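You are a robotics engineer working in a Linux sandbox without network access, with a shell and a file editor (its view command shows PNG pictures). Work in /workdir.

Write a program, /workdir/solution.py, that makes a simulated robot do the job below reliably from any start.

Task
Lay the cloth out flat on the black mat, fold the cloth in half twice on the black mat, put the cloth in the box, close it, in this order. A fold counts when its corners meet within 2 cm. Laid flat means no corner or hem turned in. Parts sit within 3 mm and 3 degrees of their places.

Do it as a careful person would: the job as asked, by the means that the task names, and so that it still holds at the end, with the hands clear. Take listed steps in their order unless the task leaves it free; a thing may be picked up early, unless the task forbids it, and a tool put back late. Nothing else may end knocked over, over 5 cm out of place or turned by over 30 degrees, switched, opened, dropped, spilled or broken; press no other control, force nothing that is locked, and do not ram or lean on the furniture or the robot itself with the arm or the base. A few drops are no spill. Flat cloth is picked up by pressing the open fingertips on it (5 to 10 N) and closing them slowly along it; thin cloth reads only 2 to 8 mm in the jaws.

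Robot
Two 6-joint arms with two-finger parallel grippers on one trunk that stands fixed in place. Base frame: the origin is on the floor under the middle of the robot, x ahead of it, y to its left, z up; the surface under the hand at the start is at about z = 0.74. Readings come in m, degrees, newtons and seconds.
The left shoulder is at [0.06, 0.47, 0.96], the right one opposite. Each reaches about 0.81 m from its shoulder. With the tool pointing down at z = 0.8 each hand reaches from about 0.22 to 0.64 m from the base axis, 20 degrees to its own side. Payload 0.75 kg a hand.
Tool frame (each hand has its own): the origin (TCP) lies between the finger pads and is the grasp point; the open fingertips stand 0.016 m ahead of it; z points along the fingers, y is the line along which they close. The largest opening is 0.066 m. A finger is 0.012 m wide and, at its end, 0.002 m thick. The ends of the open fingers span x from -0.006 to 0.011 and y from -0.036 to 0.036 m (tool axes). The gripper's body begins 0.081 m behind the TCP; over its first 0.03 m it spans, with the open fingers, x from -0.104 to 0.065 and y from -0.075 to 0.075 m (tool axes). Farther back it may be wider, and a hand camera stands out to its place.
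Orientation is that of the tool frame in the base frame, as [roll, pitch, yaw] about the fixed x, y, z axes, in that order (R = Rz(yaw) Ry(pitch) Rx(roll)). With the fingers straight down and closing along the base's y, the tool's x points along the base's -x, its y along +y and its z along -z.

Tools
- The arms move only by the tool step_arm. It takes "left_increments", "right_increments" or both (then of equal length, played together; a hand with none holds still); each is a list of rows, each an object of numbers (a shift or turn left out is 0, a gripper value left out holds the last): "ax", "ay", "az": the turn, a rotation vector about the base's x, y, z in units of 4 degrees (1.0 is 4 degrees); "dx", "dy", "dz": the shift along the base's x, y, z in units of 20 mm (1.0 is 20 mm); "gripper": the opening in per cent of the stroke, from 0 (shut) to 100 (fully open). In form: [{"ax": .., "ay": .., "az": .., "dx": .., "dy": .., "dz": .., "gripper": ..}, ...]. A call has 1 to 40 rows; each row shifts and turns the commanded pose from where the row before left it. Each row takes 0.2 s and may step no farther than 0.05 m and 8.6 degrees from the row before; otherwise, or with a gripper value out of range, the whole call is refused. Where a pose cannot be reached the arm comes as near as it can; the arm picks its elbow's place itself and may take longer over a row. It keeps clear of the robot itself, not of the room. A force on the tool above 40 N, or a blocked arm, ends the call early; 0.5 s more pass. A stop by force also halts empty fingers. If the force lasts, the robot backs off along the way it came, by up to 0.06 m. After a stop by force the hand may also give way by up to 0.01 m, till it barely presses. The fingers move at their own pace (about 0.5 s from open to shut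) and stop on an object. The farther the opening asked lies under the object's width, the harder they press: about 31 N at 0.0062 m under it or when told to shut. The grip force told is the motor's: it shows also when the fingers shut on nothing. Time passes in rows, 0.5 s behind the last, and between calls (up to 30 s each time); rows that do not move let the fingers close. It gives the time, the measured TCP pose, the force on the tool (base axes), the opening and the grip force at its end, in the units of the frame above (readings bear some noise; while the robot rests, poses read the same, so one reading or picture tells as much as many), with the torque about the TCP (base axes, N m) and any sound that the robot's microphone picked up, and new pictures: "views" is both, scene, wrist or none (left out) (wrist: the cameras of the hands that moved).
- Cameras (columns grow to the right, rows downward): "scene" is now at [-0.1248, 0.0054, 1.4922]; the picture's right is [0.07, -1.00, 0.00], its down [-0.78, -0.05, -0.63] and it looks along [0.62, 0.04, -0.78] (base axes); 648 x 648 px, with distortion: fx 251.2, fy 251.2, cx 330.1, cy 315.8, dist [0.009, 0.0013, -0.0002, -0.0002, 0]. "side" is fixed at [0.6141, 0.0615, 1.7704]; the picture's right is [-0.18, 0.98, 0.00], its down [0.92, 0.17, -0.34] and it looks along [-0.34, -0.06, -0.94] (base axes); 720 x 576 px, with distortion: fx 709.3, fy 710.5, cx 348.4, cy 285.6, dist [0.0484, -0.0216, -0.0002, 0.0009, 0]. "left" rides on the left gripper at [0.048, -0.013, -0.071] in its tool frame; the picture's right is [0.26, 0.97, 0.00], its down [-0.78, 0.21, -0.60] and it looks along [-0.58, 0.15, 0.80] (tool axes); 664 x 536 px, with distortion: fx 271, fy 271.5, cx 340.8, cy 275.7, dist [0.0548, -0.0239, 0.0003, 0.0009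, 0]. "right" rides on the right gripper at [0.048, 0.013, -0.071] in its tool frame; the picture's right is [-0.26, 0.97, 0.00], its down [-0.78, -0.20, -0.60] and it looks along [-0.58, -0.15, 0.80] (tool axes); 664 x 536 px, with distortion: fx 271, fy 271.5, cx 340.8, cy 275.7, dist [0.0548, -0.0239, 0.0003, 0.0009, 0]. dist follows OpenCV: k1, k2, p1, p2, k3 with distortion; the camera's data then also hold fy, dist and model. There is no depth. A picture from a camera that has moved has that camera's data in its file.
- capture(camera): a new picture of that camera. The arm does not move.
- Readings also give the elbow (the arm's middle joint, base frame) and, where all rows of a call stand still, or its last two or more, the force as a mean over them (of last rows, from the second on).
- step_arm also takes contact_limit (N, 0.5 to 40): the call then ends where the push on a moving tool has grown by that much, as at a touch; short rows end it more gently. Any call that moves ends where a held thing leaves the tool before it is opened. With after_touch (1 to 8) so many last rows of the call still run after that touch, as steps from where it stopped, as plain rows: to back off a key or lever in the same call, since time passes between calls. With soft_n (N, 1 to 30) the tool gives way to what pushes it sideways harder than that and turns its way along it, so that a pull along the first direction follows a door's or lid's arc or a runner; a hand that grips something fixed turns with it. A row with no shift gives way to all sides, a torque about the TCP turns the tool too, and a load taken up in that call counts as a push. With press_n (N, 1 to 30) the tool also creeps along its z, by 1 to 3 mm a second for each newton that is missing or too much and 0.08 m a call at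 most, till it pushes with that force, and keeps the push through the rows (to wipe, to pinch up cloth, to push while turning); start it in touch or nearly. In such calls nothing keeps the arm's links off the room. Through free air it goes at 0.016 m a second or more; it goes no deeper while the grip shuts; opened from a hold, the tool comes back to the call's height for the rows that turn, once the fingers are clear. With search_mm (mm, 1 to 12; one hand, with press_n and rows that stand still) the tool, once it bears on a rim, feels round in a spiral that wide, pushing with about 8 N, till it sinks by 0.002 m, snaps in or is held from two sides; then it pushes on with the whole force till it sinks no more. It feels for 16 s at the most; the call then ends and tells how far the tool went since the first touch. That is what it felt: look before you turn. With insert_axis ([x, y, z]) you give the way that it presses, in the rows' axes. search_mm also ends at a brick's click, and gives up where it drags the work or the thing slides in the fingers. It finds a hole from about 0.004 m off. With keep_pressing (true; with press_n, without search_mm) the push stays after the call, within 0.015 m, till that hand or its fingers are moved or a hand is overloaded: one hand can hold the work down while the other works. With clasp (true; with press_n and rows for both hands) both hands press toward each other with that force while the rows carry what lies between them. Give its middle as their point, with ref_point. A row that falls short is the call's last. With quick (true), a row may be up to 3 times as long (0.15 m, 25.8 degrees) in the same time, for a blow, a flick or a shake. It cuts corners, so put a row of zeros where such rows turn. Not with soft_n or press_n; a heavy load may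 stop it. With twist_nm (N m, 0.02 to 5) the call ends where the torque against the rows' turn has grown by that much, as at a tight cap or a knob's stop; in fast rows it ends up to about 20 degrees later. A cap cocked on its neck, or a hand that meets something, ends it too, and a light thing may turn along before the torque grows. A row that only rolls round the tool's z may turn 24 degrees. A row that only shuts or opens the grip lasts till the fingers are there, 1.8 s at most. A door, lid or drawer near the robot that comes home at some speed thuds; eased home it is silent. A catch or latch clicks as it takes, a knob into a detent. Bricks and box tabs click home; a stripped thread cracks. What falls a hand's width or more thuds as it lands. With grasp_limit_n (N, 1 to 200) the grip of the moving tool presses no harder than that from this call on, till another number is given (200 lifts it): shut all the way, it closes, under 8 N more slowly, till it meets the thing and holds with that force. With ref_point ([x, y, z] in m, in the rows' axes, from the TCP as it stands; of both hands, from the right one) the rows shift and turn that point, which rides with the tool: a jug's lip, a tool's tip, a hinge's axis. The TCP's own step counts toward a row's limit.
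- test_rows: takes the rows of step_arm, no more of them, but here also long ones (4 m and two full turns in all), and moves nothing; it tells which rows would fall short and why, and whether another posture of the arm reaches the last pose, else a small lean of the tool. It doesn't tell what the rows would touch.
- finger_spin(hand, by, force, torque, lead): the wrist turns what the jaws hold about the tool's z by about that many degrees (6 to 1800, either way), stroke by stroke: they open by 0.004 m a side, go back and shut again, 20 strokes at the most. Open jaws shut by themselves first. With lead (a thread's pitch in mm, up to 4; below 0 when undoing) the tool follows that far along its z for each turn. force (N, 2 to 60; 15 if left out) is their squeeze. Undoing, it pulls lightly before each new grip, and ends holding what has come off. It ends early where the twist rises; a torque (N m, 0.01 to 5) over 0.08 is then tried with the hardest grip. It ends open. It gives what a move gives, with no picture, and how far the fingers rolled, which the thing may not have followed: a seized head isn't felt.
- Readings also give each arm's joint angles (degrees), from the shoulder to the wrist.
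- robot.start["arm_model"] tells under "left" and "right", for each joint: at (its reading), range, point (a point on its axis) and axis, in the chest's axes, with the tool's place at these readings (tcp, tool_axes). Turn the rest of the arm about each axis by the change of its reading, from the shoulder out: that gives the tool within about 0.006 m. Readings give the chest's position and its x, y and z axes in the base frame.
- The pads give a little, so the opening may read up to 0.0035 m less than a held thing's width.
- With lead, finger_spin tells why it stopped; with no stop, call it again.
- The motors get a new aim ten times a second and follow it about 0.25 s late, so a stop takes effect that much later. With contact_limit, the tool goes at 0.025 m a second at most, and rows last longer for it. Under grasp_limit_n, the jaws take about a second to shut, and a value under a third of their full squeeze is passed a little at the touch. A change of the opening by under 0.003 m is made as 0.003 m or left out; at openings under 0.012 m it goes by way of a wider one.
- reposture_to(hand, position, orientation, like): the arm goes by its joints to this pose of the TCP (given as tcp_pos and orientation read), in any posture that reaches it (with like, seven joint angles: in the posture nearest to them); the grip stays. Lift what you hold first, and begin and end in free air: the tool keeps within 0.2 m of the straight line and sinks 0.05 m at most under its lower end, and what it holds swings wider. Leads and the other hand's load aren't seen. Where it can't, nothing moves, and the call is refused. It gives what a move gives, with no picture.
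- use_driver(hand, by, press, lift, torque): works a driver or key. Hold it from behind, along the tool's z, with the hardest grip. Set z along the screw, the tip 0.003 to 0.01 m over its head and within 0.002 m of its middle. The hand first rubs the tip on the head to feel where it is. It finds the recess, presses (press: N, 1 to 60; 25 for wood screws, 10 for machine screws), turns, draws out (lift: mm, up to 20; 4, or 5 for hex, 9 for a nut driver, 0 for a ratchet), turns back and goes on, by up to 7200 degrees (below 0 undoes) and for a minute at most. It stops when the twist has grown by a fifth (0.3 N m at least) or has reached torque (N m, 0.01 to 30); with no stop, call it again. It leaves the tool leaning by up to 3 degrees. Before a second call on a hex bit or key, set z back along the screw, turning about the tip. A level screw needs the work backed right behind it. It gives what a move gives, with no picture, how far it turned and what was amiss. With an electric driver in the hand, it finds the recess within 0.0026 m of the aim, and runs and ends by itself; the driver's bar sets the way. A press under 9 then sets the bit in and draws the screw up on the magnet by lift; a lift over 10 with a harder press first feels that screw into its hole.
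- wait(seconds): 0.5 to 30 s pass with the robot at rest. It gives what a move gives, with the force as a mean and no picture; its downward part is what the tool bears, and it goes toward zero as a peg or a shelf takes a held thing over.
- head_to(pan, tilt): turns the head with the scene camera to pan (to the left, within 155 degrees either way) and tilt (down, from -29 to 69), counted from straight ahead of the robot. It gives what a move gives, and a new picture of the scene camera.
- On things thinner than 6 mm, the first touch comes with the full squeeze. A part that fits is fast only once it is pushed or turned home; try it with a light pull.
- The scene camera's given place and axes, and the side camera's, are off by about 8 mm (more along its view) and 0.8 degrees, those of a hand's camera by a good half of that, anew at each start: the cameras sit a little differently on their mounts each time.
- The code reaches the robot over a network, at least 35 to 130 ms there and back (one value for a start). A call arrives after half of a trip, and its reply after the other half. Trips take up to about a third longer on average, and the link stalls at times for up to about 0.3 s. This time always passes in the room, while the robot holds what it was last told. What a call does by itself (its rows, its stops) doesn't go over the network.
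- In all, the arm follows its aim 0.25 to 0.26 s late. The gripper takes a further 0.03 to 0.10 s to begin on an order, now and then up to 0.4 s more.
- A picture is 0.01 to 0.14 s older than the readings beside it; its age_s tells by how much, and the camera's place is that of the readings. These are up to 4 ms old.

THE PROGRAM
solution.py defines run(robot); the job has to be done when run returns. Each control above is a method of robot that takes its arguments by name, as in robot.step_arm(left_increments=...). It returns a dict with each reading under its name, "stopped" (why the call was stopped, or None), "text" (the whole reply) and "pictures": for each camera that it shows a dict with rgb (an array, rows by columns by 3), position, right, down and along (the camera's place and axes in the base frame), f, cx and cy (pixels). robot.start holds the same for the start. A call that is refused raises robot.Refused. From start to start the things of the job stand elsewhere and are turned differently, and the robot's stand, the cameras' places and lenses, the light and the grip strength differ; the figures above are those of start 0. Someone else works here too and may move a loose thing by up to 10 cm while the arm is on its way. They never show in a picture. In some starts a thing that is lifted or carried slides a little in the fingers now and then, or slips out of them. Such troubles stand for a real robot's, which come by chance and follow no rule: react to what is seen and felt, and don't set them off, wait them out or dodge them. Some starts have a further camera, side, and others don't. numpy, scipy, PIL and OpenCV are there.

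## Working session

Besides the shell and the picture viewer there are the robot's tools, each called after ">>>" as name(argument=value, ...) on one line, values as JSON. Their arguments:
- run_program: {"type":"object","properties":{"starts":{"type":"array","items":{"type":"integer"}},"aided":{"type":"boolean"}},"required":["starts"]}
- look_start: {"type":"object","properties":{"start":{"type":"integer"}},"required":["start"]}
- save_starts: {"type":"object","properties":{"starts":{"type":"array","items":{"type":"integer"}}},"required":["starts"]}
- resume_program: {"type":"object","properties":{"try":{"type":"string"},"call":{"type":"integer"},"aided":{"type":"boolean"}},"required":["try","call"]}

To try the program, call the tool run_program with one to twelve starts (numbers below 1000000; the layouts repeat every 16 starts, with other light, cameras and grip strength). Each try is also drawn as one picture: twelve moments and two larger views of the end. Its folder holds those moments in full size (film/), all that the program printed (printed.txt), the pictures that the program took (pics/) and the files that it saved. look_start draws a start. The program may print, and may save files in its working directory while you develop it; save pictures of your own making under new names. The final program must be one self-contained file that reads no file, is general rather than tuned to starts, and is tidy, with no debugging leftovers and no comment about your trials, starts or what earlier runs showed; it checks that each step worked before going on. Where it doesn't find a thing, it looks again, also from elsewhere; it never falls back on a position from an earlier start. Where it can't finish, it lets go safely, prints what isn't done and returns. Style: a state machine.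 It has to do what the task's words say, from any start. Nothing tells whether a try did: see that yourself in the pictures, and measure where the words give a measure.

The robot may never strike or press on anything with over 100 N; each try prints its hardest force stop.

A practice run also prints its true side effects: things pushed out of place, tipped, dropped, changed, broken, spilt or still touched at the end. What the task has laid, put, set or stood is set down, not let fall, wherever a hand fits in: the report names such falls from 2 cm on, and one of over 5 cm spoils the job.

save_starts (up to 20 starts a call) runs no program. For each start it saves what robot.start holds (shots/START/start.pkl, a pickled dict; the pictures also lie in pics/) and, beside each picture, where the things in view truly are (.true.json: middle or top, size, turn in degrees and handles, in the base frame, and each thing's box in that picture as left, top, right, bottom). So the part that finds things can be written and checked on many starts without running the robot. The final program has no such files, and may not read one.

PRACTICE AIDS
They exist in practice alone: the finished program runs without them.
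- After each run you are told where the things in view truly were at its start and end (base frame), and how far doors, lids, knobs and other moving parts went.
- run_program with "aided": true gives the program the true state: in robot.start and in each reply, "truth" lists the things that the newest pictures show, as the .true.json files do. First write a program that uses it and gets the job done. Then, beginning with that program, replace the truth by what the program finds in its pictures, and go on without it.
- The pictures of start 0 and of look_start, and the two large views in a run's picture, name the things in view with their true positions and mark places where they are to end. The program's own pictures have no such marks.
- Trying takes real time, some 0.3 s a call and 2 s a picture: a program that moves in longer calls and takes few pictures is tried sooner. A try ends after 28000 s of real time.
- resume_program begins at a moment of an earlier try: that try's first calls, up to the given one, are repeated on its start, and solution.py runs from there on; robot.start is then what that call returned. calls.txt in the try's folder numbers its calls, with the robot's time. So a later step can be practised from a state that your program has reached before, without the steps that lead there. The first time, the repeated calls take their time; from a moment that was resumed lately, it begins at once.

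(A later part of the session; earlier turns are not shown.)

```bash
cd /workdir && cat src/a_head.py src/f_hands.py src/g_spread.py
```

```text
"""Spread a crumpled cloth, fold it twice, put it in its box and close the box."""
import math

import cv2
import numpy as np
from scipy import ndimage
from scipy.optimize import least_squares
from scipy.spatial import ConvexHull
from scipy.spatial.transform import Rotation

SIDES = ("left", "right")
SIGN = {"left": 1.0, "right": -1.0}
OTHER = {"left": "right", "right": "left"}
NEAREST_HAND = {"box": "left", "lid": "right"}
UP = np.array([0.0, 0.0, 1.0])

TABLE = 0.740                 # height of the mat
TIP = 0.016                   # fingertips ahead of the TCP
STROKE = 0.066                # largest opening of the jaws
BOX_HALF, BOX_HEIGHT = 0.108, 0.060
LID_PLATE = (0.010, 0.014)    # lower and upper face of the lid's plate over its foot
LID_HEIGHT = 0.039            # top of its handle
SEAT = BOX_HEIGHT - LID_PLATE[0]      # the foot of the lid over the mat when the box is closed
CLOTH = 0.315                 # side of the cloth


class Trouble(Exception):
    """A step cannot be carried out."""


# ---------------------------------------------------------------- geometry

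def rot_x(deg):
    c, s = math.cos(math.radians(deg)), math.sin(math.radians(deg))
    return np.array([[1, 0, 0], [0, c, -s], [0, s, c]])


def rot_y(deg):
    c, s = math.cos(math.radians(deg)), math.sin(math.radians(deg))
    return np.array([[c, 0, s], [0, 1, 0], [-s, 0, c]])


def rot_z(deg):
    c, s = math.cos(math.radians(deg)), math.sin(math.radians(deg))
    return np.array([[c, -s, 0], [s, c, 0], [0, 0, 1]])


def turn(vector):
    """Matrix of a rotation vector in degrees."""
    return cv2.Rodrigues(np.radians(np.asarray(vector, float)))[0]


def turn_vector(matrix):
    return Rotation.from_matrix(matrix).as_rotvec(degrees=True)


def norm(v):
    return float(np.linalg.norm(v))


def unit(v):
    return np.asarray(v, float) / max(norm(v), 1e-9)


def heading(v):
    return math.degrees(math.atan2(v[1], v[0]))


def direction(deg):
    return np.array([math.cos(math.radians(deg)), math.sin(math.radians(deg))])


def across(v):
    return np.array([-v[1], v[0]])


def wrap(deg, period=360.0):
    return (deg + period / 2) % period - period / 2


def at_height(xy, z):
    return np.array([xy[0], xy[1], z], float)


def hand_axes(closing, lean=0.0):
    """Fingers down, closing along the heading `closing`, leaned about that line."""
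    return rot_z(closing - 90.0) @ rot_y(180.0 - lean)


def square(place, half):
    """The four corners of a square at place = (x, y, yaw)."""
    u = direction(place[2]) * half
    return np.array([place[:2] + a * u + b * across(u) for a, b in ((1, 1), (-1, 1), (-1, -1), (1, -1))])



# ---------------------------------------------------------------- handling cloth

class Hands:
    """Pinches, carries, stretches and lays cloth."""
    PRESS = 11.0              # newtons on the mat during a pinch
    TILT = 2.0                # degrees by which the finger that irons is raised over the one that holds
    WIDE = STROKE - 0.002
    HELD = 0.0009             # least opening with cloth in the jaws

    def __init__(self, rig, room):
        self.rig, self.room, self.arms = rig, room, rig.arms

    def pose(self, side):
        return self.arms[side].p.copy(), self.arms[side].R.copy()

    def tip(self, side):
        return tip_of(self.pose(side))

    def holds(self, side):
        return self.HELD < self.arms[side].opening < 0.02

    def span(self):
        return norm(self.tip("left") - self.tip("right"))

    def touch_down(self, poses, force=PRESS):
        """Sets the fingertips on what lies under them, in steps that all lead downwards, and presses."""
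        for height in (0.017, 0.009):
            if any(self.arms[side].p[2] > pose[0][2] + height - 0.004 for side, pose in poses.items()):
                self.rig.go({side: raised(pose, height) for side, pose in poses.items()}, step=0.012)
        falling = dict(poses)
        for height in (0.001, -0.003, -0.007, -0.011):
            self.rig.go({side: raised(pose, height) for side, pose in falling.items()}, step=0.005, contact=True)
            falling = {side: pose for side, pose in falling.items() if self.arms[side].p[2] < pose[0][2] + height + 0.0025}
            if not falling:
                break
        self.press(poses, force)

    def press(self, sides, force=PRESS):
        """Presses the fingertips down where they are."""
        for _ in range(4):
            heights = {side: self.arms[side].p[2] for side in sides}
            for side in sides:
                self.arms[side].goal = self.arms[side].q.copy()
            self.rig.play({side: [(self.arms[side].goal, None, force)] * 2 for side in sides}, contact=True)
            if max(heights[side] - self.arms[side].p[2] for side in sides) < 0.0012:
                break

    def rub(self, paths, force=PRESS):
        """Follows paths of (pose, opening) pressed on the mat; what the hands lag is added to their aim."""
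        extra = {side: UP * (self.arms[side].p[2] - path[0][0][0][2]) for side, path in paths.items()}
        length = len(next(iter(paths.values())))
        for first in range(1, length + 4, 4):
            parts = {side: path[first:first + 4] or path[-1:] * 2 for side, path in paths.items()}
            rows = {side: [(self.arms[side].joints_for(p + extra[side], R), opening, force) for (p, R), opening in part]
                    for side, part in parts.items()}
            for _ in range(4):
                if self.rig.play(rows, contact=True):
                    break
                rows = {side: part[-1:] * 2 for side, part in rows.items()}
            for side, part in parts.items():
                lag = extra[side][:2] + (part[-1][0][0] - self.arms[side].p)[:2]
                extra[side][:2] = lag * min(1.0, 0.02 / max(norm(lag), 1e-9))

    def approach(self, grips):
        """Brings the open fingers over their places; hands close together come in from outside."""
        poses = {grip.side: grip.pose for grip in grips}
        outward = {side: np.zeros(2) for side in poses}
        if len(grips) == 2 and norm(grips[0].pose[0] - grips[1].pose[0]) < 0.27:
            outward = {side: unit(pose[0] - self.arms[side].shoulder)[:2] * -0.05 for side, pose in poses.items()}
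        high = self.room.bend({side: raised(moved(pose, outward[side]), 0.12) for side, pose in poses.items()}, poses)
        self.rig.swing(high, {grip.side: grip.opening for grip in grips}, rest=0)
        self.rig.go({side: raised(pose, 0.05) for side, pose in poses.items()})

    def shut(self, sides):
        """Shuts the pressed fingers slowly, and goes on where cloth that shifts in the jaws has stopped the robot."""
        for _ in range(3):
            steps = {side: self.arms[side].opening * np.array([0.8, 0.55, 0.3, 0.0]) for side in sides}
            if self.rig.play({side: [(self.arms[side].goal, opening * (opening > 0.012), self.PRESS) for opening in steps[side]]
                              for side in sides}, contact=True):
                break

    def gather(self, grips, lift):
        """From over their places, shuts the fingers on the cloth and lifts it."""
        poses = {grip.side: grip.pose for grip in grips}
        self.touch_down(poses)
        log('  LANDED', {k: ((self.arms[k].p - p[0]) * 1000).round(1) for k, p in poses.items()})  #dev
        self.shut(poses)
        self.keep_going({side: [raised(pose, lift)] for side, pose in poses.items()}, step=0.01)
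        log('  PINCH', {g.side: (self.arms[g.side].opening, round(lean_of(g.pose))) for g in grips})  #dev

    def pinch(self, grips, lift=0.014, tries=1):
        """Takes the cloth with these grips; a hand that misses tries again. True if every hand holds."""
        for attempt in range(tries):
            if attempt:
                self.rig.swing({grip.side: raised(grip.pose, 0.028) for grip in grips}, {grip.side: grip.opening for grip in grips}, rest=3)
            self.gather(grips, lift)
            grips = [grip for grip in grips if not self.holds(grip.side)]
            if not grips:
                return True
        return False

    def drag(self, poses, shifts, force, openings=(None, None)):
        """Draws the pressed fingertips along."""
        count = max(4, math.ceil(max(map(norm, shifts.values())) / 0.006))
        self.rub({side: [(moved(poses[side], shift * t), openings[0] and openings[0] + (openings[1] - openings[0]) * t)
                         for t in np.linspace(0, 1, count + 1)] for side, shift in shifts.items()}, force)

    def shove(self, shifts, force):
        """Draws the pressed fingertips along until they have truly gone this far."""
        starts = {side: self.pose(side) for side in shifts}
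        aims = {side: np.zeros(2) for side in shifts}
        for _ in range(20):
            lacks = {side: shift - (self.arms[side].p - starts[side][0])[:2] for side, shift in shifts.items()}
            lacks = {side: lack for side, lack in lacks.items() if lack @ unit(shifts[side]) > 0.0012}
            if not lacks:
                break
            for side, lack in lacks.items():
                aims[side] = aims[side] + lack * min(1.0, 0.007 / norm(lack))
            self.rig.play({side: [(self.arms[side].joints_for(*moved(starts[side], aims[side])), None, force)] for side in lacks}, contact=True)

    def iron(self, corners, tug=0.0):
        """Flattens corners = {side: (point, outward)}: one finger holds the cloth down there while the other slides out over the tip."""
        options = [self.room.grips(side, point + out * self.WIDE / 2, heading(out), self.WIDE, leeway=15) for side, (point, out) in corners.items()]
        both = len(options) == 2 and self.room.together(*options, 0.075)
        for grips in [both] if both else [found[:1] for found in options if found]:
            outs = {grip.side: direction(grip.closing) * np.sign(direction(grip.closing) @ corners[grip.side][1]) for grip in grips}
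            shifts = {side: out * (self.WIDE - 0.012) / 2 for side, out in outs.items()}
            poses = {grip.side: with_tip(tip_of(moved(grip.pose, -shifts[grip.side])),
                                         turn(at_height(across(outs[grip.side]), 0.0) * -self.TILT) @ grip.pose[1]) for grip in grips}
            self.rig.park([side for side in SIDES if side not in poses])
            self.approach([Grip(side, pose, None, 0.012, 0.0) for side, pose in poses.items()])
            self.touch_down(poses, 9.0)
            goals = {side: self.arms[side].p[:2] + shifts[side] + outs[side] * tug for side in poses}
            self.drag(poses, shifts, 9.0, (0.012, self.WIDE))
            lacks = {side: (goals[side] - self.arms[side].p[:2]) @ outs[side] for side in poses}
            log('  IRON', {g.side: (round(g.closing), round(lean_of(g.pose)), round(1000 * lacks[g.side], 1)) for g in grips})  #dev
            self.shove({side: outs[side] * lack for side, lack in lacks.items() if lack > 0.001}, 9.0)
            self.lift_off(list(poses))

    def keep_going(self, routes, **options):
        """Follows the routes, and takes them up again where a stop was only cloth shifting."""
        for _ in range(5):
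            if self.rig.follow(routes, **options) or not self.rig.slipped():
                break
            offs = np.sum([[norm(p - self.arms[side].p) + 0.003 * norm(turn_vector(R @ self.arms[side].R.T)) for p, R in route]
                           for side, route in routes.items()], axis=0)
            routes = {side: route[min(int(offs.argmin()) + 1, len(route) - 1):] for side, route in routes.items()}

    def plan(self, ways, step=0.022, without=(), start=None):
        """Poses along ways = {side: [(fingertips, heading of the closing line)]}, as upright as may be."""
        last = start or {side: self.arms[side].pose_at(self.arms[side].goal) for side in ways}
        before, routes = dict(last), {side: [] for side in ways}
        for leg in zip(*ways.values()):
            after = {side: with_tip(np.asarray(tip, float), hand_axes(closing)) for side, (tip, closing) in zip(ways, leg)}
            moves = {side: (tip_of(after[side]) - tip_of(before[side]), turn_vector(after[side][1] @ before[side][1].T)) for side in ways}
            count = math.ceil(max(max(norm(d) / step, norm(w) / 6.0, 1.0) for d, w in moves.values()))
            for t in np.arange(1, count + 1) / count:
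                last = self.room.bend({side: with_tip(tip_of(before[side]) + d * t, turn(w * t) @ before[side][1])
                                       for side, (d, w) in moves.items()}, last, without)
                for side in ways:
                    routes[side].append(last[side])
            before = after
        return routes

    def carry(self, ways, step=0.022, without=(), **options):
        self.keep_going(self.plan(ways, step, without), step=0.04, twist=7.5, **options)

    def closing(self, side):
        return heading(self.arms[side].R[:, 1])

    def stretch(self, limit):
        """Moves the hands apart until the cloth holds them back; returns their distance."""
        poses = {side: self.arms[side].pose_at(self.arms[side].goal) for side in SIDES}
        along = unit(poses["left"][0] - poses["right"][0])
        lags, pulled = [], 0.0
        while self.span() < limit and pulled < 0.3 and all(map(self.holds, SIDES)):
            pulled += 0.016
            self.rig.go({side: (p + along * SIGN[side] * pulled / 2, R) for side, (p, R) in poses.items()}, contact=True)
            lags.append(pulled - self.span())
            if self.rig.stopped or lags[-1] - min(lags) > 0.008:
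                break
        return self.span()

    def set_down(self, sides):
        """Lowers the hands until what they hold rests on something."""
        drop = min(self.tip(side)[2] for side in sides) - TABLE - 0.012
        poses = {side: self.pose(side) for side in sides}
        if drop > 0.0:
            low = self.room.bend({side: raised(pose, -drop) for side, pose in poses.items()}, poses, without=("box", "lid"))
            self.rig.go(low, step=0.01, contact=True, contact_limit=12)

    def open(self, sides, opening):
        self.rig.play({side: [(self.arms[side].goal, opening * t, 0.0) for t in (0.3, 0.6, 1, 1)] for side in sides})

    def let_go(self, sides, opening=0.04):
        self.open(sides, opening)
        self.lift_off(sides)

    def lift_off(self, sides):
        poses = {side: self.pose(side) for side in sides}
        high = self.room.above(poses)
        self.keep_going({side: [raised(pose, 0.03), high[side]] for side, pose in poses.items()}, step=0.02, rest=0)

# ---------------------------------------------------------------- spreading

class Spreader:
    """Takes the cloth by two corners, lets it hang between the hands and lays it down trailing."""
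    LANE = -0.005                 # y of the laid cloth's middle
    NEAR, FAR = 0.275, 0.56       # x of the hands at the end of a lay towards or away from the robot
    DEEP, SHALLOW = (0.018, 0.050), (0.008, 0.042)      # a bite: how far in from the tip, and how wide

    def __init__(self, rig, room, eyes, hands):
        self.rig, self.room, self.eyes, self.hands = rig, room, eyes, hands
        self.held = []            # where the corners that were held last have been laid
        self.missed = False
        self.chance = np.random.default_rng(0)

    def corner_grips(self, side, tip, bite):
        """One finger comes down beyond the tip and draws the cloth against the other."""
        return self.room.grips(side, tip.point - tip.outward * bite[0], heading(tip.outward), bite[1], leeway=30)

    def choose(self, outline):
        """The tips to take, by hand, and the grips for them; corners that hung free are the safest."""
        tips = outline.tips()[:8]
        wide = outline.area > 0.6 * CLOTH ** 2
        doubts = [tip.doubt + self.chance.normal(0.0, 0.2) + (2.0 if wide else 3.5) * any(norm(tip.point - p) < 0.07 for p in self.held) for tip in tips]
        bite = self.SHALLOW if wide and not self.missed else self.DEEP
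        grips = [{side: self.corner_grips(side, tip, bite) for side in SIDES} for tip in tips]
        pairs = []
        for a, left in enumerate(tips):
            for b, right in enumerate(tips):
                gap = norm(left.point - right.point)
                if gap > 0.08 and (left.point - right.point)[1] > -0.3 * gap:
                    short = 50 * max(0.0, 0.29 - gap) if wide else 10 * max(0.0, 0.24 - gap)
                    pairs.append((doubts[a] + doubts[b] + 60 * max(0.0, gap - 0.33) + short, a, b))
        pairs.sort()
        for cost, a, b in pairs:
            both = self.room.together(grips[a]["left"], grips[b]["right"], 0.04)
            if both and cost < pairs[0][0] + 4.0:
                return {"left": tips[a], "right": tips[b]}, both
        single = [(doubt + options[side][0].cost / 30 - 8.0 * SIGN[side] * (tip.point - outline.middle)[1], k, side)
                  for k, (tip, doubt, options) in enumerate(zip(tips, doubts, grips)) for side in SIDES if options[side]]
        if not single:
            raise Trouble("the cloth is out of reach")
        _, k, side = min(single)
        return {side: tips[k]}, grips[k][side][:1]

    def step(self, outline):
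        """One go at opening the cloth further."""
        tips, grips = self.choose(outline)
        JOB.chosen(tips, grips)  #dev
        if len(grips) == 1:
            self.rig.park([OTHER[grips[0].side]])
        self.hands.approach(grips)
        self.missed = not self.hands.pinch(grips, lift=0.02)
        if self.missed:
            self.hands.let_go(list(tips))
        elif len(grips) == 1:
            self.draw_out(grips[0].side)
        else:
            line = tips["left"].point - tips["right"].point
            self.lay(tips, 1.0 if (outline.middle - tips["left"].point) @ across(line) > 0 else -1.0)

    def draw_out(self, side):
        """Draws one held corner to the near side of its own hand."""
        hands = self.hands
        end = np.array([0.30, self.LANE + 0.16 * SIGN[side]])
        hands.carry({side: [(point, hands.closing(side)) for point in (at_height(hands.tip(side), 0.86), at_height(end, 0.80), at_height(end, 0.755))]})
        hands.let_go([side])
        self.held = []

    def lay(self, tips, way):
        """Lays the cloth with the hands going away from the robot (way 1) or towards it (way -1)."""
        hands = self.hands
        outward = {side: direction(SIGN[side] * (90.0 - 45.0 * way)) for side in SIDES}
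        first = {side: hands.closing(side) for side in SIDES}
        twist = {side: wrap(heading(outward[side]) - heading(tips[side].outward)) for side in SIDES}
        closing = {side: first[side] + twist[side] for side in SIDES}
        span = max(min(hands.span(), 0.17), hands.span() - 0.03)
        start, end = 0.42 - 0.05 * way, self.FAR if way > 0 else self.NEAR
        line, middle = hands.tip("left") - hands.tip("right"), (hands.tip("left") + hands.tip("right")) / 2
        ways = {side: [(at_height(hands.tip(side), 0.84), first[side])] for side in SIDES}
        for t in np.linspace(0.25, 1.0, 4):
            point = at_height(middle[:2] + t * (np.array([start, self.LANE]) - middle[:2]), 0.84 + 0.23 * t)
            half = direction(heading(line) + t * wrap(90.0 - heading(line))) * span / 2
            for side in SIDES:
                ways[side].append((point + at_height(half, 0.0) * SIGN[side], first[side] + twist[side] * t))
        hands.carry(ways)
        span = hands.stretch(0.40)
        JOB.hung(span)  #dev
        span = min(span - 0.010, 0.38)
        way_down = ((0.32, 1.07), (0.29, 1.0), (0.13, 0.83), (0.04, 0.775), (0.0, 0.752))
        hands.carry({side: [((end - way * back, self.LANE + SIGN[side] * span / 2, z), closing[side]) for back, z in way_down] for side in SIDES})
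        self.held = [hands.tip(side)[:2] for side in SIDES]
        hands.let_go(SIDES)

    def smooth(self, square, corners):
        """Irons these corners of the cloth that lies open, two on a diagonal at a time."""
        for diagonal in ((0, 2), (3, 1)):
            self.hands.iron({side: (square.corners[k] - square.outward[k] * np.clip(2 * square.blunt[k] + 0.018, 0.058, 0.09), square.outward[k])
                             for side, k in zip(SIDES, diagonal) if k in corners}, tug=0.002)

    def turn_over(self, outline, square):
        """Lays the open cloth on its other face, so that a tip that was tucked under it comes to lie on top."""
        hands = self.hands
        way, corners = min((1.0, (0, 1)), (-1.0, (3, 2)), key=lambda choice: square.blunt[list(choice[1])].max() - 0.002 * choice[0])
        tips = {side: Tip(outline.nearest(square.corners[k]), square.outward[k], 0.0) for side, k in zip(SIDES, corners)}
        grips = self.room.together(*[self.corner_grips(side, tips[side], self.SHALLOW) for side in SIDES], 0.04)
        if not grips:
            return self.step(outline)
        JOB.chosen(tips, grips); log('  FLIP', way)  #dev
        hands.approach(grips)
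        if not hands.pinch(grips, lift=0.02, tries=2):
            return hands.let_go(SIDES)
        first, span = {side: hands.closing(side) for side in SIDES}, hands.span() - 0.02
        twist = {side: wrap(SIGN[side] * (90.0 - 45.0 * way) + 180.0 - heading(tips[side].outward)) for side in SIDES}
        hands.carry({side: [(at_height(hands.tip(side), 0.84), first[side]),
                            ((0.42 - 0.06 * way, self.LANE + SIGN[side] * span / 2, 1.08), first[side] + twist[side] / 2)] for side in SIDES})
        span = min(hands.stretch(0.40) - 0.010, 0.38)
        JOB.hung(span)  #dev
        end = 0.585 if way > 0 else self.NEAR
        way_down = ((0.355, 1.075, 0.5), (0.345, 1.045, 0.5), (0.255, 1.005, 0.6), (0.11, 0.83, 1.0), (0.04, 0.775, 1.0), (0.0, 0.752, 1.0))
        hands.carry({side: [((end - way * back, self.LANE + SIGN[side] * span / 2, z), first[side] + twist[side] * share)
                            for back, z, share in way_down] for side in SIDES})
        self.held = [hands.tip(side)[:2] for side in SIDES]
        hands.let_go(SIDES)
```

```bash
cd /workdir && cat src/e_sight.py src/d_room.py
```

```text
# ---------------------------------------------------------------- the cloth in pictures

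def yellowness(view):
    """Above zero on the cloth, below zero elsewhere."""
    if not hasattr(view, "yellow"):
        red, green, blue = cv2.GaussianBlur(balanced(view), (0, 0), 0.7).transpose(2, 0, 1)
        strength = red - blue - 0.25 * red - 0.28
        hue = 8.0 * (green - blue - 0.6 * (red - blue))
        view.yellow = np.clip(np.minimum(strength, hue), -0.5, 0.5)
    return view.yellow


class Outline:
    """The cloth's outline on the mat: what every view that sees a spot takes for cloth."""
    CELL = 0.002
    ORIGIN = np.array([0.14, -0.64])
    SHAPE = (360, 630)

    def __init__(self, views, height=0.002):
        cells = np.indices(self.SHAPE).reshape(2, -1).T
        points = np.c_[self.ORIGIN + cells * self.CELL, np.full(len(cells), TABLE + height)]
        score = np.full(len(cells), np.inf)
        for view in views:
            values, seen = sample(view, yellowness(view), points)
            score = np.where(seen, np.minimum(score, values), score)
        self.views = views
        self.seen = np.isfinite(score).reshape(self.SHAPE)
        mask = ndimage.binary_closing(self.seen & (score.reshape(self.SHAPE) > 0), iterations=1)
        labels, count = ndimage.label(mask)
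        self.mask = ndimage.binary_fill_holes(labels == 1 + np.argmax(np.bincount(labels.ravel(), minlength=2)[1:]))
        self.area = float(self.mask.sum()) * self.CELL ** 2
        self.points = self.ORIGIN + np.argwhere(self.mask) * self.CELL
        self.middle = self.points.mean(0) if self.area else None
        self.rim = self.trace_rim() if self.area else None

    def cells(self, points):
        return tuple(np.clip(np.round((points - self.ORIGIN) / self.CELL).astype(int), 0, np.array(self.SHAPE) - 1).T)

    def seen_at(self, points):
        return self.seen[self.cells(points)]

    def covers(self, points):
        return self.mask[self.cells(points)]

    def nearest(self, point):
        return self.rim[np.linalg.norm(self.rim - point, axis=1).argmin()]

    def trace_rim(self):
        """The outline as points one cell apart, counter-clockwise."""
        rim = max(cv2.findContours(self.mask.astype(np.uint8), cv2.RETR_EXTERNAL, cv2.CHAIN_APPROX_NONE)[0], key=len)
        rim = ndimage.gaussian_filter1d(self.ORIGIN + rim[:, 0, ::-1] * self.CELL, 1.0, axis=0, mode="wrap")
        closed = np.vstack([rim, rim[:1]])
        way = np.r_[0, np.cumsum(np.linalg.norm(np.diff(closed, axis=0), axis=1))]
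        steps = np.arange(0, max(way[-1], self.CELL), self.CELL)
        rim = np.c_[np.interp(steps, way, closed[:, 0]), np.interp(steps, way, closed[:, 1])]
        return rim if (rim[:, 0] * np.roll(rim[:, 1], -1) - rim[:, 1] * np.roll(rim[:, 0], -1)).sum() > 0 else rim[::-1]

    def angles(self, span):
        """The inner angle at each rim point between the points `span` before and behind it."""
        k = round(span / self.CELL)
        ahead, back = np.roll(self.rim, -k, axis=0) - self.rim, np.roll(self.rim, k, axis=0) - self.rim
        start = np.degrees(np.arctan2(ahead[:, 1], ahead[:, 0]))
        angle = (np.degrees(np.arctan2(back[:, 1], back[:, 0])) - start) % 360
        return angle, start + angle / 2

    def tips(self):
        """Places where the outline sticks out, each with how little it looks like a free corner."""
        (fine, _), (middle, inward), (wide, _) = self.angles(0.010), self.angles(0.026), self.angles(0.046)
        sharp = 0.6 * fine + 0.4 * middle
        found = []
        for i in np.flatnonzero((sharp == ndimage.minimum_filter1d(sharp, 25, mode="wrap")) & (middle < 150)):
            bow = 0.0
            for way in (1, -1):
                side = self.rim[(i + way * np.arange(2, 24)) % len(self.rim)]
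                bow += np.abs((side - side[0]) @ across(unit(side[-1] - side[0]))).max()
            doubt = abs(middle[i] - 88) / 25 + abs(wide[i] - 85) / 30 + max(0.0, fine[i] - 105) / 15 + bow / 0.008
            found.append(Tip(self.rim[i], -direction(inward[i]), doubt))
        return sorted(found, key=lambda tip: tip.doubt)

    def corners(self):
        """Where the lines of the four edges meet: near left, near right, far right, far left."""
        corners = cv2.boxPoints(cv2.minAreaRect(self.points.astype(np.float32))).astype(float)
        for reach in (0.03, 0.012, 0.006):
            lines = []
            for a, b in zip(corners, np.roll(corners, -1, axis=0)):
                u = unit(b - a)
                share = (self.rim - a) @ u / max(norm(b - a), 1e-6)
                edge = self.rim[(np.abs(share - 0.5) < 0.35) & (np.abs((self.rim - a) @ across(u)) < reach)]
                line = cv2.fitLine(edge.astype(np.float32), cv2.DIST_HUBER, 0.002, 1e-4, 1e-4).ravel() if len(edge) > 5 else np.r_[u, a]
                lines.append(line.astype(float) if abs(line[:2] @ u) > 0.9 else np.r_[u, a])
            corners = np.array([a[2:] + a[:2] * np.linalg.lstsq(np.c_[a[:2], -b[:2]], b[2:] - a[2:], rcond=None)[0][0]
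                                for a, b in zip(np.roll(lines, 1, axis=0), lines)])
        if across(corners[1] - corners[0]) @ (corners[2] - corners[1]) < 0:
            corners = corners[::-1]
        return np.roll(corners, -int(np.argmin((corners + np.roll(corners, -1, axis=0))[:, 0])), axis=0)


class Square:
    """An outline measured as a four-sided shape."""

    def __init__(self, outline):
        self.corners = corners = outline.corners()
        self.middle = corners.mean(0)
        self.sides = np.linalg.norm(np.roll(corners, -1, axis=0) - corners, axis=1)         # near, right, far, left
        self.outward = np.array([unit(unit(c - a) + unit(c - b)) for a, c, b in zip(np.roll(corners, 1, axis=0), corners, np.roll(corners, -1, axis=0))])
        self.skew = abs(norm(corners[0] - corners[2]) - norm(corners[1] - corners[3]))
        self.share = outline.area / CLOTH ** 2
        self.blunt = np.array([norm(outline.nearest(corner) - corner) for corner in corners])
        ring = corners.astype(np.float32)
        inner = outline.rim[np.linalg.norm(outline.rim[:, None] - corners, axis=2).min(1) > 0.05]
        self.ragged = max((abs(cv2.pointPolygonTest(ring, tuple(map(float, point)), True)) for point in inner[::2]), default=1.0)
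        log('SQUARE', (self.sides * 1000).round(), 'skew %.0f share %.3f ragged %.0f' % (self.skew * 1000, self.share, self.ragged * 1000), 'blunt', (self.blunt * 1000).round())  #dev

    def lies_open(self):
        """Whether no more is amiss than the tips of the corners."""
        return self.share > 0.925 and self.sides.min() > 0.292 and self.ragged < 0.016 and self.blunt.max() < 0.038

    def unevenness(self):
        """Up to 1 for a cloth that lies flat, with no corner or hem turned in."""
        return max((1.005 - self.share) / 0.035, (CLOTH - self.sides.min()) / 0.013, self.skew / 0.025,
                   self.ragged / 0.012, self.blunt.max() / 0.015)

    def strip_error(self):
        """By how much the corners miss each other if this is the cloth folded once, its hems near."""
        if not 0.45 < self.share < 0.56 or self.sides[0] < 0.29:
            return math.inf
        return math.hypot(max(0.0, self.sides[0] - CLOTH), 2 * max(0.0, self.sides[1::2].max() - CLOTH / 2 - 0.003))

    def packet_error(self):
        """The same for the cloth folded twice."""
        if not 0.21 < self.share < 0.31:
            return math.inf
        return 2 * math.hypot(*(max(0.0, self.sides[k::2].max() - CLOTH / 2 - 0.002) for k in (0, 1)))


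class Tip:
    """A place where the outline sticks out."""

    def __init__(self, point, outward, doubt):
        self.point, self.outward, self.doubt = point, outward, doubt


# ---------------------------------------------------------------- looking round

class Eyes:
    """Takes the cameras to where they see a thing, and keeps the room's places up to date."""
    HEAD = (0.0, 45.0)

    def __init__(self, rig, room):
        self.rig, self.room = rig, room
        self.excess = {}          # how much higher than expected box and lid seemed when they were last found

    def viewpoint(self, side, target, distance, roll=0.0, least=0, beyond=-1.0):
        """The most upright free pose that shows the target from at least `beyond` to the hand's own side."""
        for lean in range(least, 70, 4):
            pose = self.rig.viewpoint(side, target, distance, lean, roll)
            if self.rig.arms[side].margin(*pose) > 2.0 and self.room.clearance(*pose) > 0.02 and pose[0][1] * SIGN[side] > beyond:
                return pose
        return None

    def views_from(self, poses):
        poses = {side: pose for side, pose in poses.items() if pose}
        if poses:
            self.rig.swing(poses, rest=2)
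        return [self.rig.look(side) for side in poses]

    def turn_head(self, pan, tilt):
        self.rig.take(self.rig.robot.head_to(pan=pan, tilt=tilt))

    def lookouts(self):
        """Views of the whole table: from the head first, then from elsewhere."""
        self.rig.park(opening=0.0)
        yield self.rig.look("scene")
        for pan in (25.0, -25.0):
            self.turn_head(pan, self.HEAD[1] + 8.0)
            view = self.rig.look("scene")
            self.turn_head(*self.HEAD)
            yield view
        for y in (0.35, 0.12):
            yield from self.views_from({side: self.viewpoint(side, at_height((0.48, y * SIGN[side]), TABLE), 0.45, beyond=0.12) for side in SIDES})

    def search(self, kind, foot=TABLE):
        """Rough place of the lid or the box."""
        for view in self.lookouts():
            place = search_block(view, kind, foot)
            if place is not None:
                place, agreeing = fit_place([view], kind, place, (8, 4) if view.q is None else (30, 12, 5), foot)
                if agreeing:
                    return place
        raise Trouble("the %s is nowhere to be seen" % kind)

    def survey(self):
        """Finds box and lid, and calibrates arms and cameras on their outlines."""
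        rig = self.rig
        self.turn_head(*self.HEAD)
        for _ in range(3):
            places = {kind: self.search(kind) for kind in NEAREST_HAND}
            targets = {side: at_height(places[kind], TABLE + 0.02) for kind, side in NEAREST_HAND.items()}
            kinds = {side: kind for kind, side in NEAREST_HAND.items()}
            scene = rig.look("scene")
            sightings = [(kind, scene) for kind in places]
            for distance, lean, roll in ((0.42, 35, 0), (0.34, 20, 65), (0.30, -8, 40), (0.36, 5, -20), (0.33, 20, -70), (0.27, 10, 0)):
                poses = {side: self.viewpoint(side, targets[side], distance, roll * SIGN[side], lean) for side in SIDES}
                sightings += [(kinds[view.name], view) for view in self.views_from(poses)]
            for side in SIDES:
                rig.park()
                for distance, roll in ((0.36, 0), (0.32, 50), (0.32, -50)):
                    pose = self.viewpoint(side, targets[OTHER[side]], distance, roll)
                    sightings += [(kinds[OTHER[side]], view) for view in self.views_from({side: pose})]
            rig.park()
            places, agrees = calibrate(rig, sightings, places)
            log('SURVEY', places, np.array(agrees) * 1)  #dev
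            own = [[agree for (kind, view), agree in zip(sightings, agrees) if view.name == side and kind == kinds[side]] for side in SIDES]
            if all(agrees[:2]) and all(len(flags) >= 4 and sum(flags) >= len(flags) - 1 for flags in own):
                self.room.places = places
                return
        raise Trouble("the cameras do not agree on box and lid")

    def find(self, kind, side, foot=TABLE):
        """Place of the lid (with its handle's heading) or the box, as this hand's camera sees it."""
        place = self.room.places[kind]
        for attempt in range(4):
            if attempt:
                place = self.search(kind, foot)
            self.rig.park([OTHER[side]])
            views = []
            for distance, roll in ((0.33, 40.0), (0.30, -30.0)):
                views += self.views_from({side: self.viewpoint(side, at_height(place, foot + 0.02), distance, roll + 10.0 * attempt)})
            if not views:
                continue
            place, agreeing = fit_place(views, kind, place, (16, 7, 4), foot)
            log('FIND', kind, side, place, agreeing)  #dev
            if agreeing >= 38 * len(views):
                if kind == "lid":
                    place[2] = handle_heading(views, place, foot)
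                self.room.places[kind] = place
                self.excess[kind] = fit_height(views, kind, place, foot)
                log('  HEIGHT', kind, round(1000 * self.excess[kind], 1))  #dev
                return place
        raise Trouble("the %s cannot be made out" % kind)

    def watch(self, view):
        """Notices in a view of the head where box or lid have been moved."""
        for kind, place in self.room.places.items():
            if view.q is None and fit_place([view], kind, place, (4,))[1] < 25:
                found = search_block(view, kind)
                log('WATCH', kind, place, found)  #dev
                if found is not None:
                    found, agreeing = fit_place([view], kind, found, (8, 4))
                    self.room.places[kind] = found if agreeing >= 20 else place

    def glance(self):
        """Takes the hands out of the way and brings the places of box and lid up to date."""
        self.watch(next(self.lookouts()))

    def lid_on_box(self):
        """Whether the head sees the lid on top of the box, seated or not."""
        view, box = next(self.lookouts()), self.room.places["box"]
        place = search_block(view, "lid", TABLE + SEAT)
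        if place is None or norm(place[:2] - box[:2]) > 0.09:
            return False
        self.room.places["lid"] = fit_place([view], "lid", place, (8, 4), TABLE + SEAT)[0]
        return True

    def contents(self):
        """The spots (x, y) of the box's floor that cloth covers, and how much cloth shows at or beyond its rim (square metres)."""
        box, cell = self.room.places["box"], 0.003
        self.rig.park(["right"])
        views = []
        for roll in (40.0, -40.0):
            views += self.views_from({"left": self.viewpoint("left", at_height(box, TABLE + 0.03), 0.42, roll)})
        if not views:
            raise Trouble("the box cannot be looked into")
        grid = np.mgrid[-0.2:0.2:cell, -0.2:0.2:cell].reshape(2, -1).T
        points, radius = box[:2] + grid @ rot_z(box[2])[:2, :2].T, np.abs(grid).max(1)

        def shown(z):
            samples = [sample(view, yellowness(view), np.c_[points, np.full(len(points), z)]) for view in views]
            return np.any([seen & (values > 0.05) for values, seen in samples], axis=0)

        JOB.box_shot(views)  #dev
        return points[shown(TABLE + 0.008) & (radius < BOX_HALF)], cell ** 2 * (shown(TABLE + BOX_HEIGHT) & (radius > BOX_HALF - 0.007)).sum()

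    def cloth(self, height=0.002):
        """The cloth's outline, from two to four views of the hands' cameras."""
        for view in self.lookouts():
            rough = Outline([view], 0.01)
            if rough.area > 0.004:
                self.watch(view)
                break
        else:
            raise Trouble("the cloth is nowhere to be seen")
        low, high = rough.points.min(0), rough.points.max(0)
        middle, reach = (low + high) / 2, max(0.04, (high[0] - low[0]) / 2 - 0.07)
        views = []
        for ahead in (-reach - 0.02, reach - 0.02) if norm(high - low) > 0.26 or rough.area < 0.02 else (-0.05,):
            poses = {}
            for side in SIDES:
                target = at_height(middle + [ahead, 0.03 * SIGN[side]], TABLE)
                roll = 0.8 * heading(target - self.rig.arms[side].shoulder)
                poses[side] = self.viewpoint(side, target, 0.42, roll, beyond=middle[1] * SIGN[side] + 0.11)
            views += self.views_from(poses)
        outline = Outline(views, height)
        if (outline.seen_at(rough.points)).mean() < 0.99:
            outline = Outline(views + [view], height)
        if outline.area < 0.003:
            raise Trouble("the cloth cannot be made out")
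        JOB.record(outline)  #dev
        return outline

# ---------------------------------------------------------------- room for the hands

def hand_outline():
    """Points on the gripper's rail, motor, camera and wrist, in the tool frame."""
    parts = (((-0.030, 0.028), np.linspace(-0.076, 0.076, 9), (-0.066, -0.105)),
             (np.linspace(-0.108, -0.03, 5), (-0.026, 0.026), (-0.092, -0.14)),
             ((0.035, 0.064), (-0.026, 0.0, 0.026), (-0.060,)),
             ((-0.035, 0.035), (-0.035, 0.035), (-0.16, -0.22)))
    return np.array([(x, y, z) for xs, ys, zs in parts for x in xs for y in ys for z in zs])


class Room:
    """What stands round the cloth, and hand poses that keep clear of it."""
    HAND = hand_outline()
    FIXTURES = (((-0.33, 0.0, 0.0), (0.5, 2.0), 0.835),      # the robot's own stand
                ((1.32, 0.0, 0.0), (0.5, 2.0), 2.0),         # the wall behind the table
                ((0.5, 1.10, 0.0), (2.0, 0.5), 2.0),         # the wall at its left
                ((0.85, 0.55, 0.0), (0.21, 0.22), 0.89))     # what is stored in their corner

    def __init__(self, rig):
        self.rig = rig
        self.places = {}

    def obstacles(self, without=()):
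        solids = list(self.FIXTURES)
        if "box" in self.places and "box" not in without:
            solids.append((self.places["box"], (BOX_HALF, BOX_HALF), TABLE + BOX_HEIGHT))
        if "lid" in self.places and "lid" not in without:
            solids.append((self.places["lid"], (BOX_HALF, BOX_HALF), TABLE + LID_PLATE[1]))
            solids.append((self.places["lid"], (0.03, 0.009), TABLE + LID_HEIGHT))
        return solids

    def gaps(self, points, without=()):
        """Distance of each point from the nearest obstacle; below zero inside it."""
        gaps = []
        for place, half, top in self.obstacles(without):
            u = direction(place[2])
            d = points[:, :2] - np.asarray(place[:2])
            out = np.c_[np.abs(d @ u) - half[0], np.abs(d @ across(u)) - half[1], points[:, 2] - top]
            gaps.append(np.linalg.norm(np.maximum(out, 0), axis=1) + np.minimum(out.max(1), 0))
        return np.min(gaps, axis=0)

    def floor_gaps(self, points, without=()):
        """The same for points (x, y) on the mat."""
        points = np.asarray(points, float).reshape(-1, 2)
        return self.gaps(np.c_[points, np.full(len(points), TABLE - 1.0)], without)

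    def clearance(self, p, R, opening=0.0, without=()):
        body = p + self.HAND @ R.T
        fingers = p + np.vstack([finger_points(opening, 1), finger_points(opening, -1)]) @ R.T
        return min(self.gaps(np.vstack([body, fingers]), without).min(), body[:, 2].min() - TABLE)

    def grips(self, side, point, closing, opening, leeway=0, height=TABLE, without=()):
        """Ways to set both fingertips down round this point, the easiest first.

        They close along the heading `closing`, give or take `leeway` degrees.
        """
        arm, found = self.rig.arms[side], []
        ahead = self.natural(side, point, None)
        for off in range(-leeway, leeway + 1, 15):
            for flip in (0.0, 180.0):
                line = ahead + wrap(closing + off + flip - ahead)
                for lean in range(-42, 43, 6):
                    tip = at_height(point, height + 0.007 * abs(math.sin(math.radians(lean))))
                    pose = with_tip(tip, hand_axes(line, lean))
                    if min(arm.margin(*raised(pose, rise)) for rise in (0.0, 0.06)) > 2.5 and self.clearance(*pose, opening, without) > 0.006:
                        found.append(Grip(side, pose, line, opening, abs(lean) + 0.6 * abs(off) + abs(line - ahead) / 15))
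        return sorted(found, key=lambda grip: grip.cost)

    def together(self, lefts, rights, gap):
        """The easiest two of these grips that leave room for each other, or None."""
        if not (lefts and rights):
            return None
        lefts, rights = lefts[:40], rights[:40]
        spaces = self.rig.spaces([grip.pose for grip in lefts], [grip.pose for grip in rights])
        costs = np.where(spaces > gap, np.hypot.outer([grip.cost for grip in lefts], [grip.cost for grip in rights]), np.inf)
        a, b = np.unravel_index(costs.argmin(), costs.shape)
        return [lefts[a], rights[b]] if np.isfinite(costs[a, b]) else None

    def strain(self, poses, without=()):
        """By how many degrees and millimetres these poses come too near to each limit."""
        arms, broken = self.rig.arms, []
        for side, pose in poses.items():
            broken += arms[side].strain(*pose) + [1000 * (0.009 - self.clearance(*pose, without=without))]
        left, right = ([poses.get(side, (arms[side].p, arms[side].R))] for side in SIDES)
        return np.maximum(broken + [1000 * (0.028 - self.rig.spaces(left, right)[0, 0])], 0.0)

    def bend(self, wanted, last, without=()):
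        """Poses with the fingertips where they are wanted, turned no more than reach and room demand."""
        def poses(x):
            return {side: with_tip(tip_of(wanted[side]), turn(w) @ last[side][1]) for side, w in zip(wanted, x.reshape(-1, 3))}

        def errors(x):
            trial = poses(x)
            turns = [turn_vector(trial[side][1] @ wanted[side][1].T) for side in wanted]
            return np.r_[np.ravel(turns), 0.7 * x, 20.0 * self.strain(trial, without)]

        x = np.ravel([turn_vector(wanted[side][1] @ last[side][1].T) for side in wanted])
        if np.abs(x).max() > 15.0 or self.strain(wanted, without).any():
            x = least_squares(errors, np.zeros(len(x)), x_scale=10.0, ftol=1e-3, max_nfev=25).x
        if self.strain(poses(x), without).max() > 3.0:
            raise Trouble("the hands have no room or reach")
        return poses(x)

    def above(self, poses):
        """Free poses a hand's width over these."""
        return self.bend({side: raised(pose, 0.105) for side, pose in poses.items()}, poses)

    def natural(self, side, point, closing):
        """Of the two headings along a closing line, the one that turns the wrist less."""
        ahead = heading(np.asarray(point)[:2] - self.rig.arms[side].shoulder[:2]) + 90.0
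        return ahead if closing is None else ahead + wrap(closing - ahead, 180.0)


def lean_of(pose):
    return math.degrees(math.acos(min(1.0, -pose[1][2, 2])))


def raised(pose, height):
    return pose[0] + UP * height, pose[1]


def moved(pose, shift):
    return pose[0] + at_height(shift, 0.0), pose[1]


def tip_of(pose):
    return pose[0] + pose[1] @ [0.002, 0.0, TIP]


def with_tip(tip, R):
    return tip - R @ [0.002, 0.0, TIP], R


class Grip:
    """Where and how one hand sets its open fingers down."""

    def __init__(self, side, pose, closing, opening, cost):
        self.side, self.pose, self.closing, self.opening, self.cost = side, pose, closing, opening, cost
```

```bash
cd /workdir && cat dev/devhdr.py dev/common.py
```

```text
import pickle, builtins, time as _time
np.set_printoptions(precision=4, suppress=True, linewidth=170)
LOG = open("log.txt", "w")
def log(*a): builtins.print(*a, file=LOG, flush=True)
def thing(r, n):
    t = [t for t in r.get('truth', []) if t['name'] == n]
    return t[0] if t else None
import sys
TRACE = open("trace.txt", "w")
def trace_call(rig, rows):
    f = sys._getframe(2); names = []
    while f and f.f_code.co_name != 'run' and len(names) < 6: names.append(f.f_code.co_name); f = f.f_back
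    builtins.print('%.1f' % rig.reply['time'], len(next(iter(rows.values()))), '<'.join(names), *['%s %s o%.4f f%s' % (k[0], tip_of((a.p, a.R)).round(3), a.opening, a.force.round()) for k, a in rig.arms.items() if k + '_increments' in rows], rig.stopped or '', file=TRACE, flush=True)

def save_state(rig, room, tag='state', extra=None):
    arms = {}
    for s, a in rig.arms.items():
        d = dict(a.__dict__); d['lens'] = {k: v for k, v in a.lens.items() if k != 'rgb'}; arms[s] = d
    pickle.dump(dict(arms=arms, scene=rig.scene_error, places=room.places, extra=extra, t=rig.reply['time']), open(tag + '.pkl', 'wb'))
    log('SAVED', tag, 'time', rig.reply['time'])

def load_state(robot):
    import base64
    global WHICH
    WHICH = min(STATES, key=lambda k: abs(STATES[k][0] - robot.start['time'])); log('STATE', WHICH, robot.start['time'])
    st = pickle.loads(base64.b64decode(STATES[WHICH][1]))
    rig = Rig.__new__(Rig); rig.robot = robot; rig.arms = {}; rig.scene_error = st['scene']; rig.stopped = ''
    for s, d in st['arms'].items():
        a = Arm.__new__(Arm); a.__dict__.update(d); rig.arms[s] = a
    rig.take(robot.wait(seconds=0.5))
    for a in rig.arms.values(): a.rebase()
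    room = Room(rig); room.places = st['places']
    return rig, room, st['extra']

def topview(view, centre, half=0.06, px=400, z=0.742):
    g = np.stack(np.meshgrid(np.linspace(half, -half, px), np.linspace(half, -half, px), indexing='ij'), -1).reshape(-1, 2) + np.asarray(centre)[:2]
    v, seen = sample(view, view.rgb, np.c_[g, np.full(len(g), z)])
    return (v * seen[:, None]).reshape(px, px, 3)[..., ::-1].astype(np.uint8).copy()

SHOTS = []
def shot(im, text=''):
    im = im.copy(); cv2.putText(im, text, (4, 18), 0, 0.6, (0, 0, 255), 2); SHOTS.append(im); cv2.imwrite('shot%02d.png' % len(SHOTS), im)
def mosaic(views,c,half=0.21,px=420,z=0.743):
    g=np.stack(np.meshgrid(np.linspace(half,-half,px),np.linspace(half,-half,px),indexing='ij'),-1).reshape(-1,2)+c
    P=np.c_[g,np.full(len(g),z)]; best=np.full(len(g),1e9); out=np.zeros((len(g),3))
    for v in views:
        im=balanced(v); val,seen=sample(v,im,P); gain=2.9/np.median(im[yellowness(v)>0.3][:,0]) if (yellowness(v)>0.3).sum()>50 else 1
        cost=np.linalg.norm(P[:,:2]-v.C[:2],axis=1)+(5 if v.name=='scene' else 0); cost[~seen]=1e9
        k=cost<best; out[k]=val[k]*gain; best[k]=cost[k]
    return np.clip(out*72,0,255).reshape(px,px,3)[...,::-1].astype(np.uint8).copy(), lambda p:(int((half-(p[1]-c[1]))/(2*half)*px),int((half-(p[0]-c[0]))/(2*half)*px))

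class Lab:
    def __init__(s, rig, room):
        s.rig, s.room = rig, room; s.n = 0; s.t = None; s.oc = np.zeros((4, 3)); s.text = ''
        s.aided = 'truth' in rig.robot.start
    def get(s, name):
        if not s.aided: return None
        for cam in ('side', 'scene'):
            try: t = thing(s.rig.robot.capture(camera=cam), name)
            except s.rig.robot.Refused: continue
            if t: return t
    def truth(s, text=''):
        t = s.t = s.get('cloth')
        if not t: return
        s.oc = oc = np.array(t['own_corners'])
        log('TRUTH', text, 't=%.0f' % s.rig.reply['time'], 'open', t['lies_open'], 'top', t['top_z'], 'sides', [round(1000 * norm(oc[i] - oc[i - 1])) for i in range(4)], 'max', round(1000 * max(norm(a - b) for a in oc for b in oc)), t['own_corners'])
        return oc
    def dump(s, views, tag='snap', **more):
        s.n += 1
        pickle.dump(dict(views=[{k: v for k, v in w.__dict__.items() if k not in ('relative', 'yellow')} for w in views], truth=s.t, places=s.room.places, text=s.text, **more), open('%s%02d.pkl' % (tag, s.n), 'wb'))
    def record(s, o):
        s.truth('look %d %s' % (s.n + 1, s.text)); s.dump(o.views)
        lo, hi = o.points.min(0), o.points.max(0)
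        im, s.px = mosaic(o.views, (lo + hi) / 2, max(0.14, (hi - lo).max() / 2 + 0.03), 480)
        if s.t:
            for i, p in enumerate(s.oc): cv2.circle(im, s.px(p), 2, (0, 0, 255), -1); cv2.putText(im, str(i), (s.px(p)[0] + 4 + 9 * (i % 2), s.px(p)[1] + 12 * (i // 2)), 0, 0.45, (255, 255, 255), 1)
        shot(im, '%d %s %.2f' % (s.n, s.text, s.t['lies_open'] if s.t else -1)); s.last = len(SHOTS)
    def mark(s, points, colour=(0, 255, 0)):
        im = SHOTS[s.last - 1]
        for p in points: cv2.circle(im, s.px(p), 9, colour, 2)
        cv2.imwrite('shot%02d.png' % s.last, im)
    def label(s, p):
        d = np.linalg.norm(s.oc[:, :2] - p, axis=1); return 'c%d/%dmm' % (d.argmin(), 1000 * d.min())
    def chosen(s, tips, grips):
        log('CHOSEN', [(k, s.label(t.point), round(t.doubt, 1)) for k, t in tips.items()], [(round(g.closing), round(lean_of(g.pose)), round(g.cost)) for g in grips]); s.mark([t.point for t in tips.values()])
    def hung(s, span):
        log('SPAN', round(span, 3), [s.rig.arms[k].opening for k in SIDES])
    def side_shot(s, text):
        shot(s.rig.look('scene').rgb[130:430, 190:490, ::-1].repeat(2, 0).repeat(2, 1), text)
    def close_up(s, side, text):
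        a = s.rig.arms[side]; v = s.rig.look(side); u = v.project(tip_of((a.p, a.R)))[0].astype(int)
        shot(cv2.resize(v.rgb[u[1] - 150:u[1] + 150, u[0] - 150:u[0] + 150, ::-1], None, fx=1.6, fy=1.6), text)

def _tips(s, text, routes):
    s.truth(text + ' ' + str({k: tip_of(s.rig.arms[k].pose_at(s.rig.arms[k].q)).round(4).tolist() for k in routes}))
    for k in routes: s.close_up(k, text)
Lab.tips = _tips
def _wide(s, side, text):
    v = s.rig.look(side); shot(v.rgb[100:400, 190:490, ::-1][::-1, ::-1].repeat(2, 0).repeat(2, 1), text)
def _box_shot(s, views):
    s.text = 'box'; s.truth('box'); s.dump(views); shot(mosaic(views, s.room.places['box'][:2], 0.16, 480, 0.75)[0], 'box')
def _enter(s, job, state):
    s.text = state; log('== %s %d t=%.0f' % (state, job.visits[state], s.rig.reply['time']))
    if state in ('fold_once', 'fold_twice', 'stow', 'return_box') or state == 'spread' and job.visits[state] == 1:
        save_state(s.rig, s.room, '%s%d' % (state, job.visits[state]), dict(home=job.home, held=job.spreader.held))
    if s.rig.reply['time'] > s.limit and state == 'spread': raise SystemExit
Lab.wide, Lab.box_shot, Lab.enter, Lab.limit = _wide, _box_shot, _enter, 1e9
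def corner_report(o, sq, text):
    if not JOB.t: return
    rows = []
    for k in range(4):
        i = int(np.linalg.norm(JOB.oc[:, :2] - sq.corners[k], axis=1).argmin()); d = sq.corners[k] - JOB.oc[i, :2]
        rows.append('k%d=c%d in%.0f lat%.0f z%.0f b%.0f' % (k, i, 1000 * d @ sq.outward[k], 1000 * d @ across(sq.outward[k]), 1000 * (JOB.oc[i, 2] - TABLE), 1000 * sq.blunt[k]))
    log('CORNERS', text, ' | '.join(rows))
    ims = [mosaic(o.views, p - u * 0.025, 0.05, 240)[0] for p, u in zip(sq.corners, sq.outward)]
    shot(np.vstack([np.hstack([ims[3], ims[2]]), np.hstack([ims[0], ims[1]])]), text)
```

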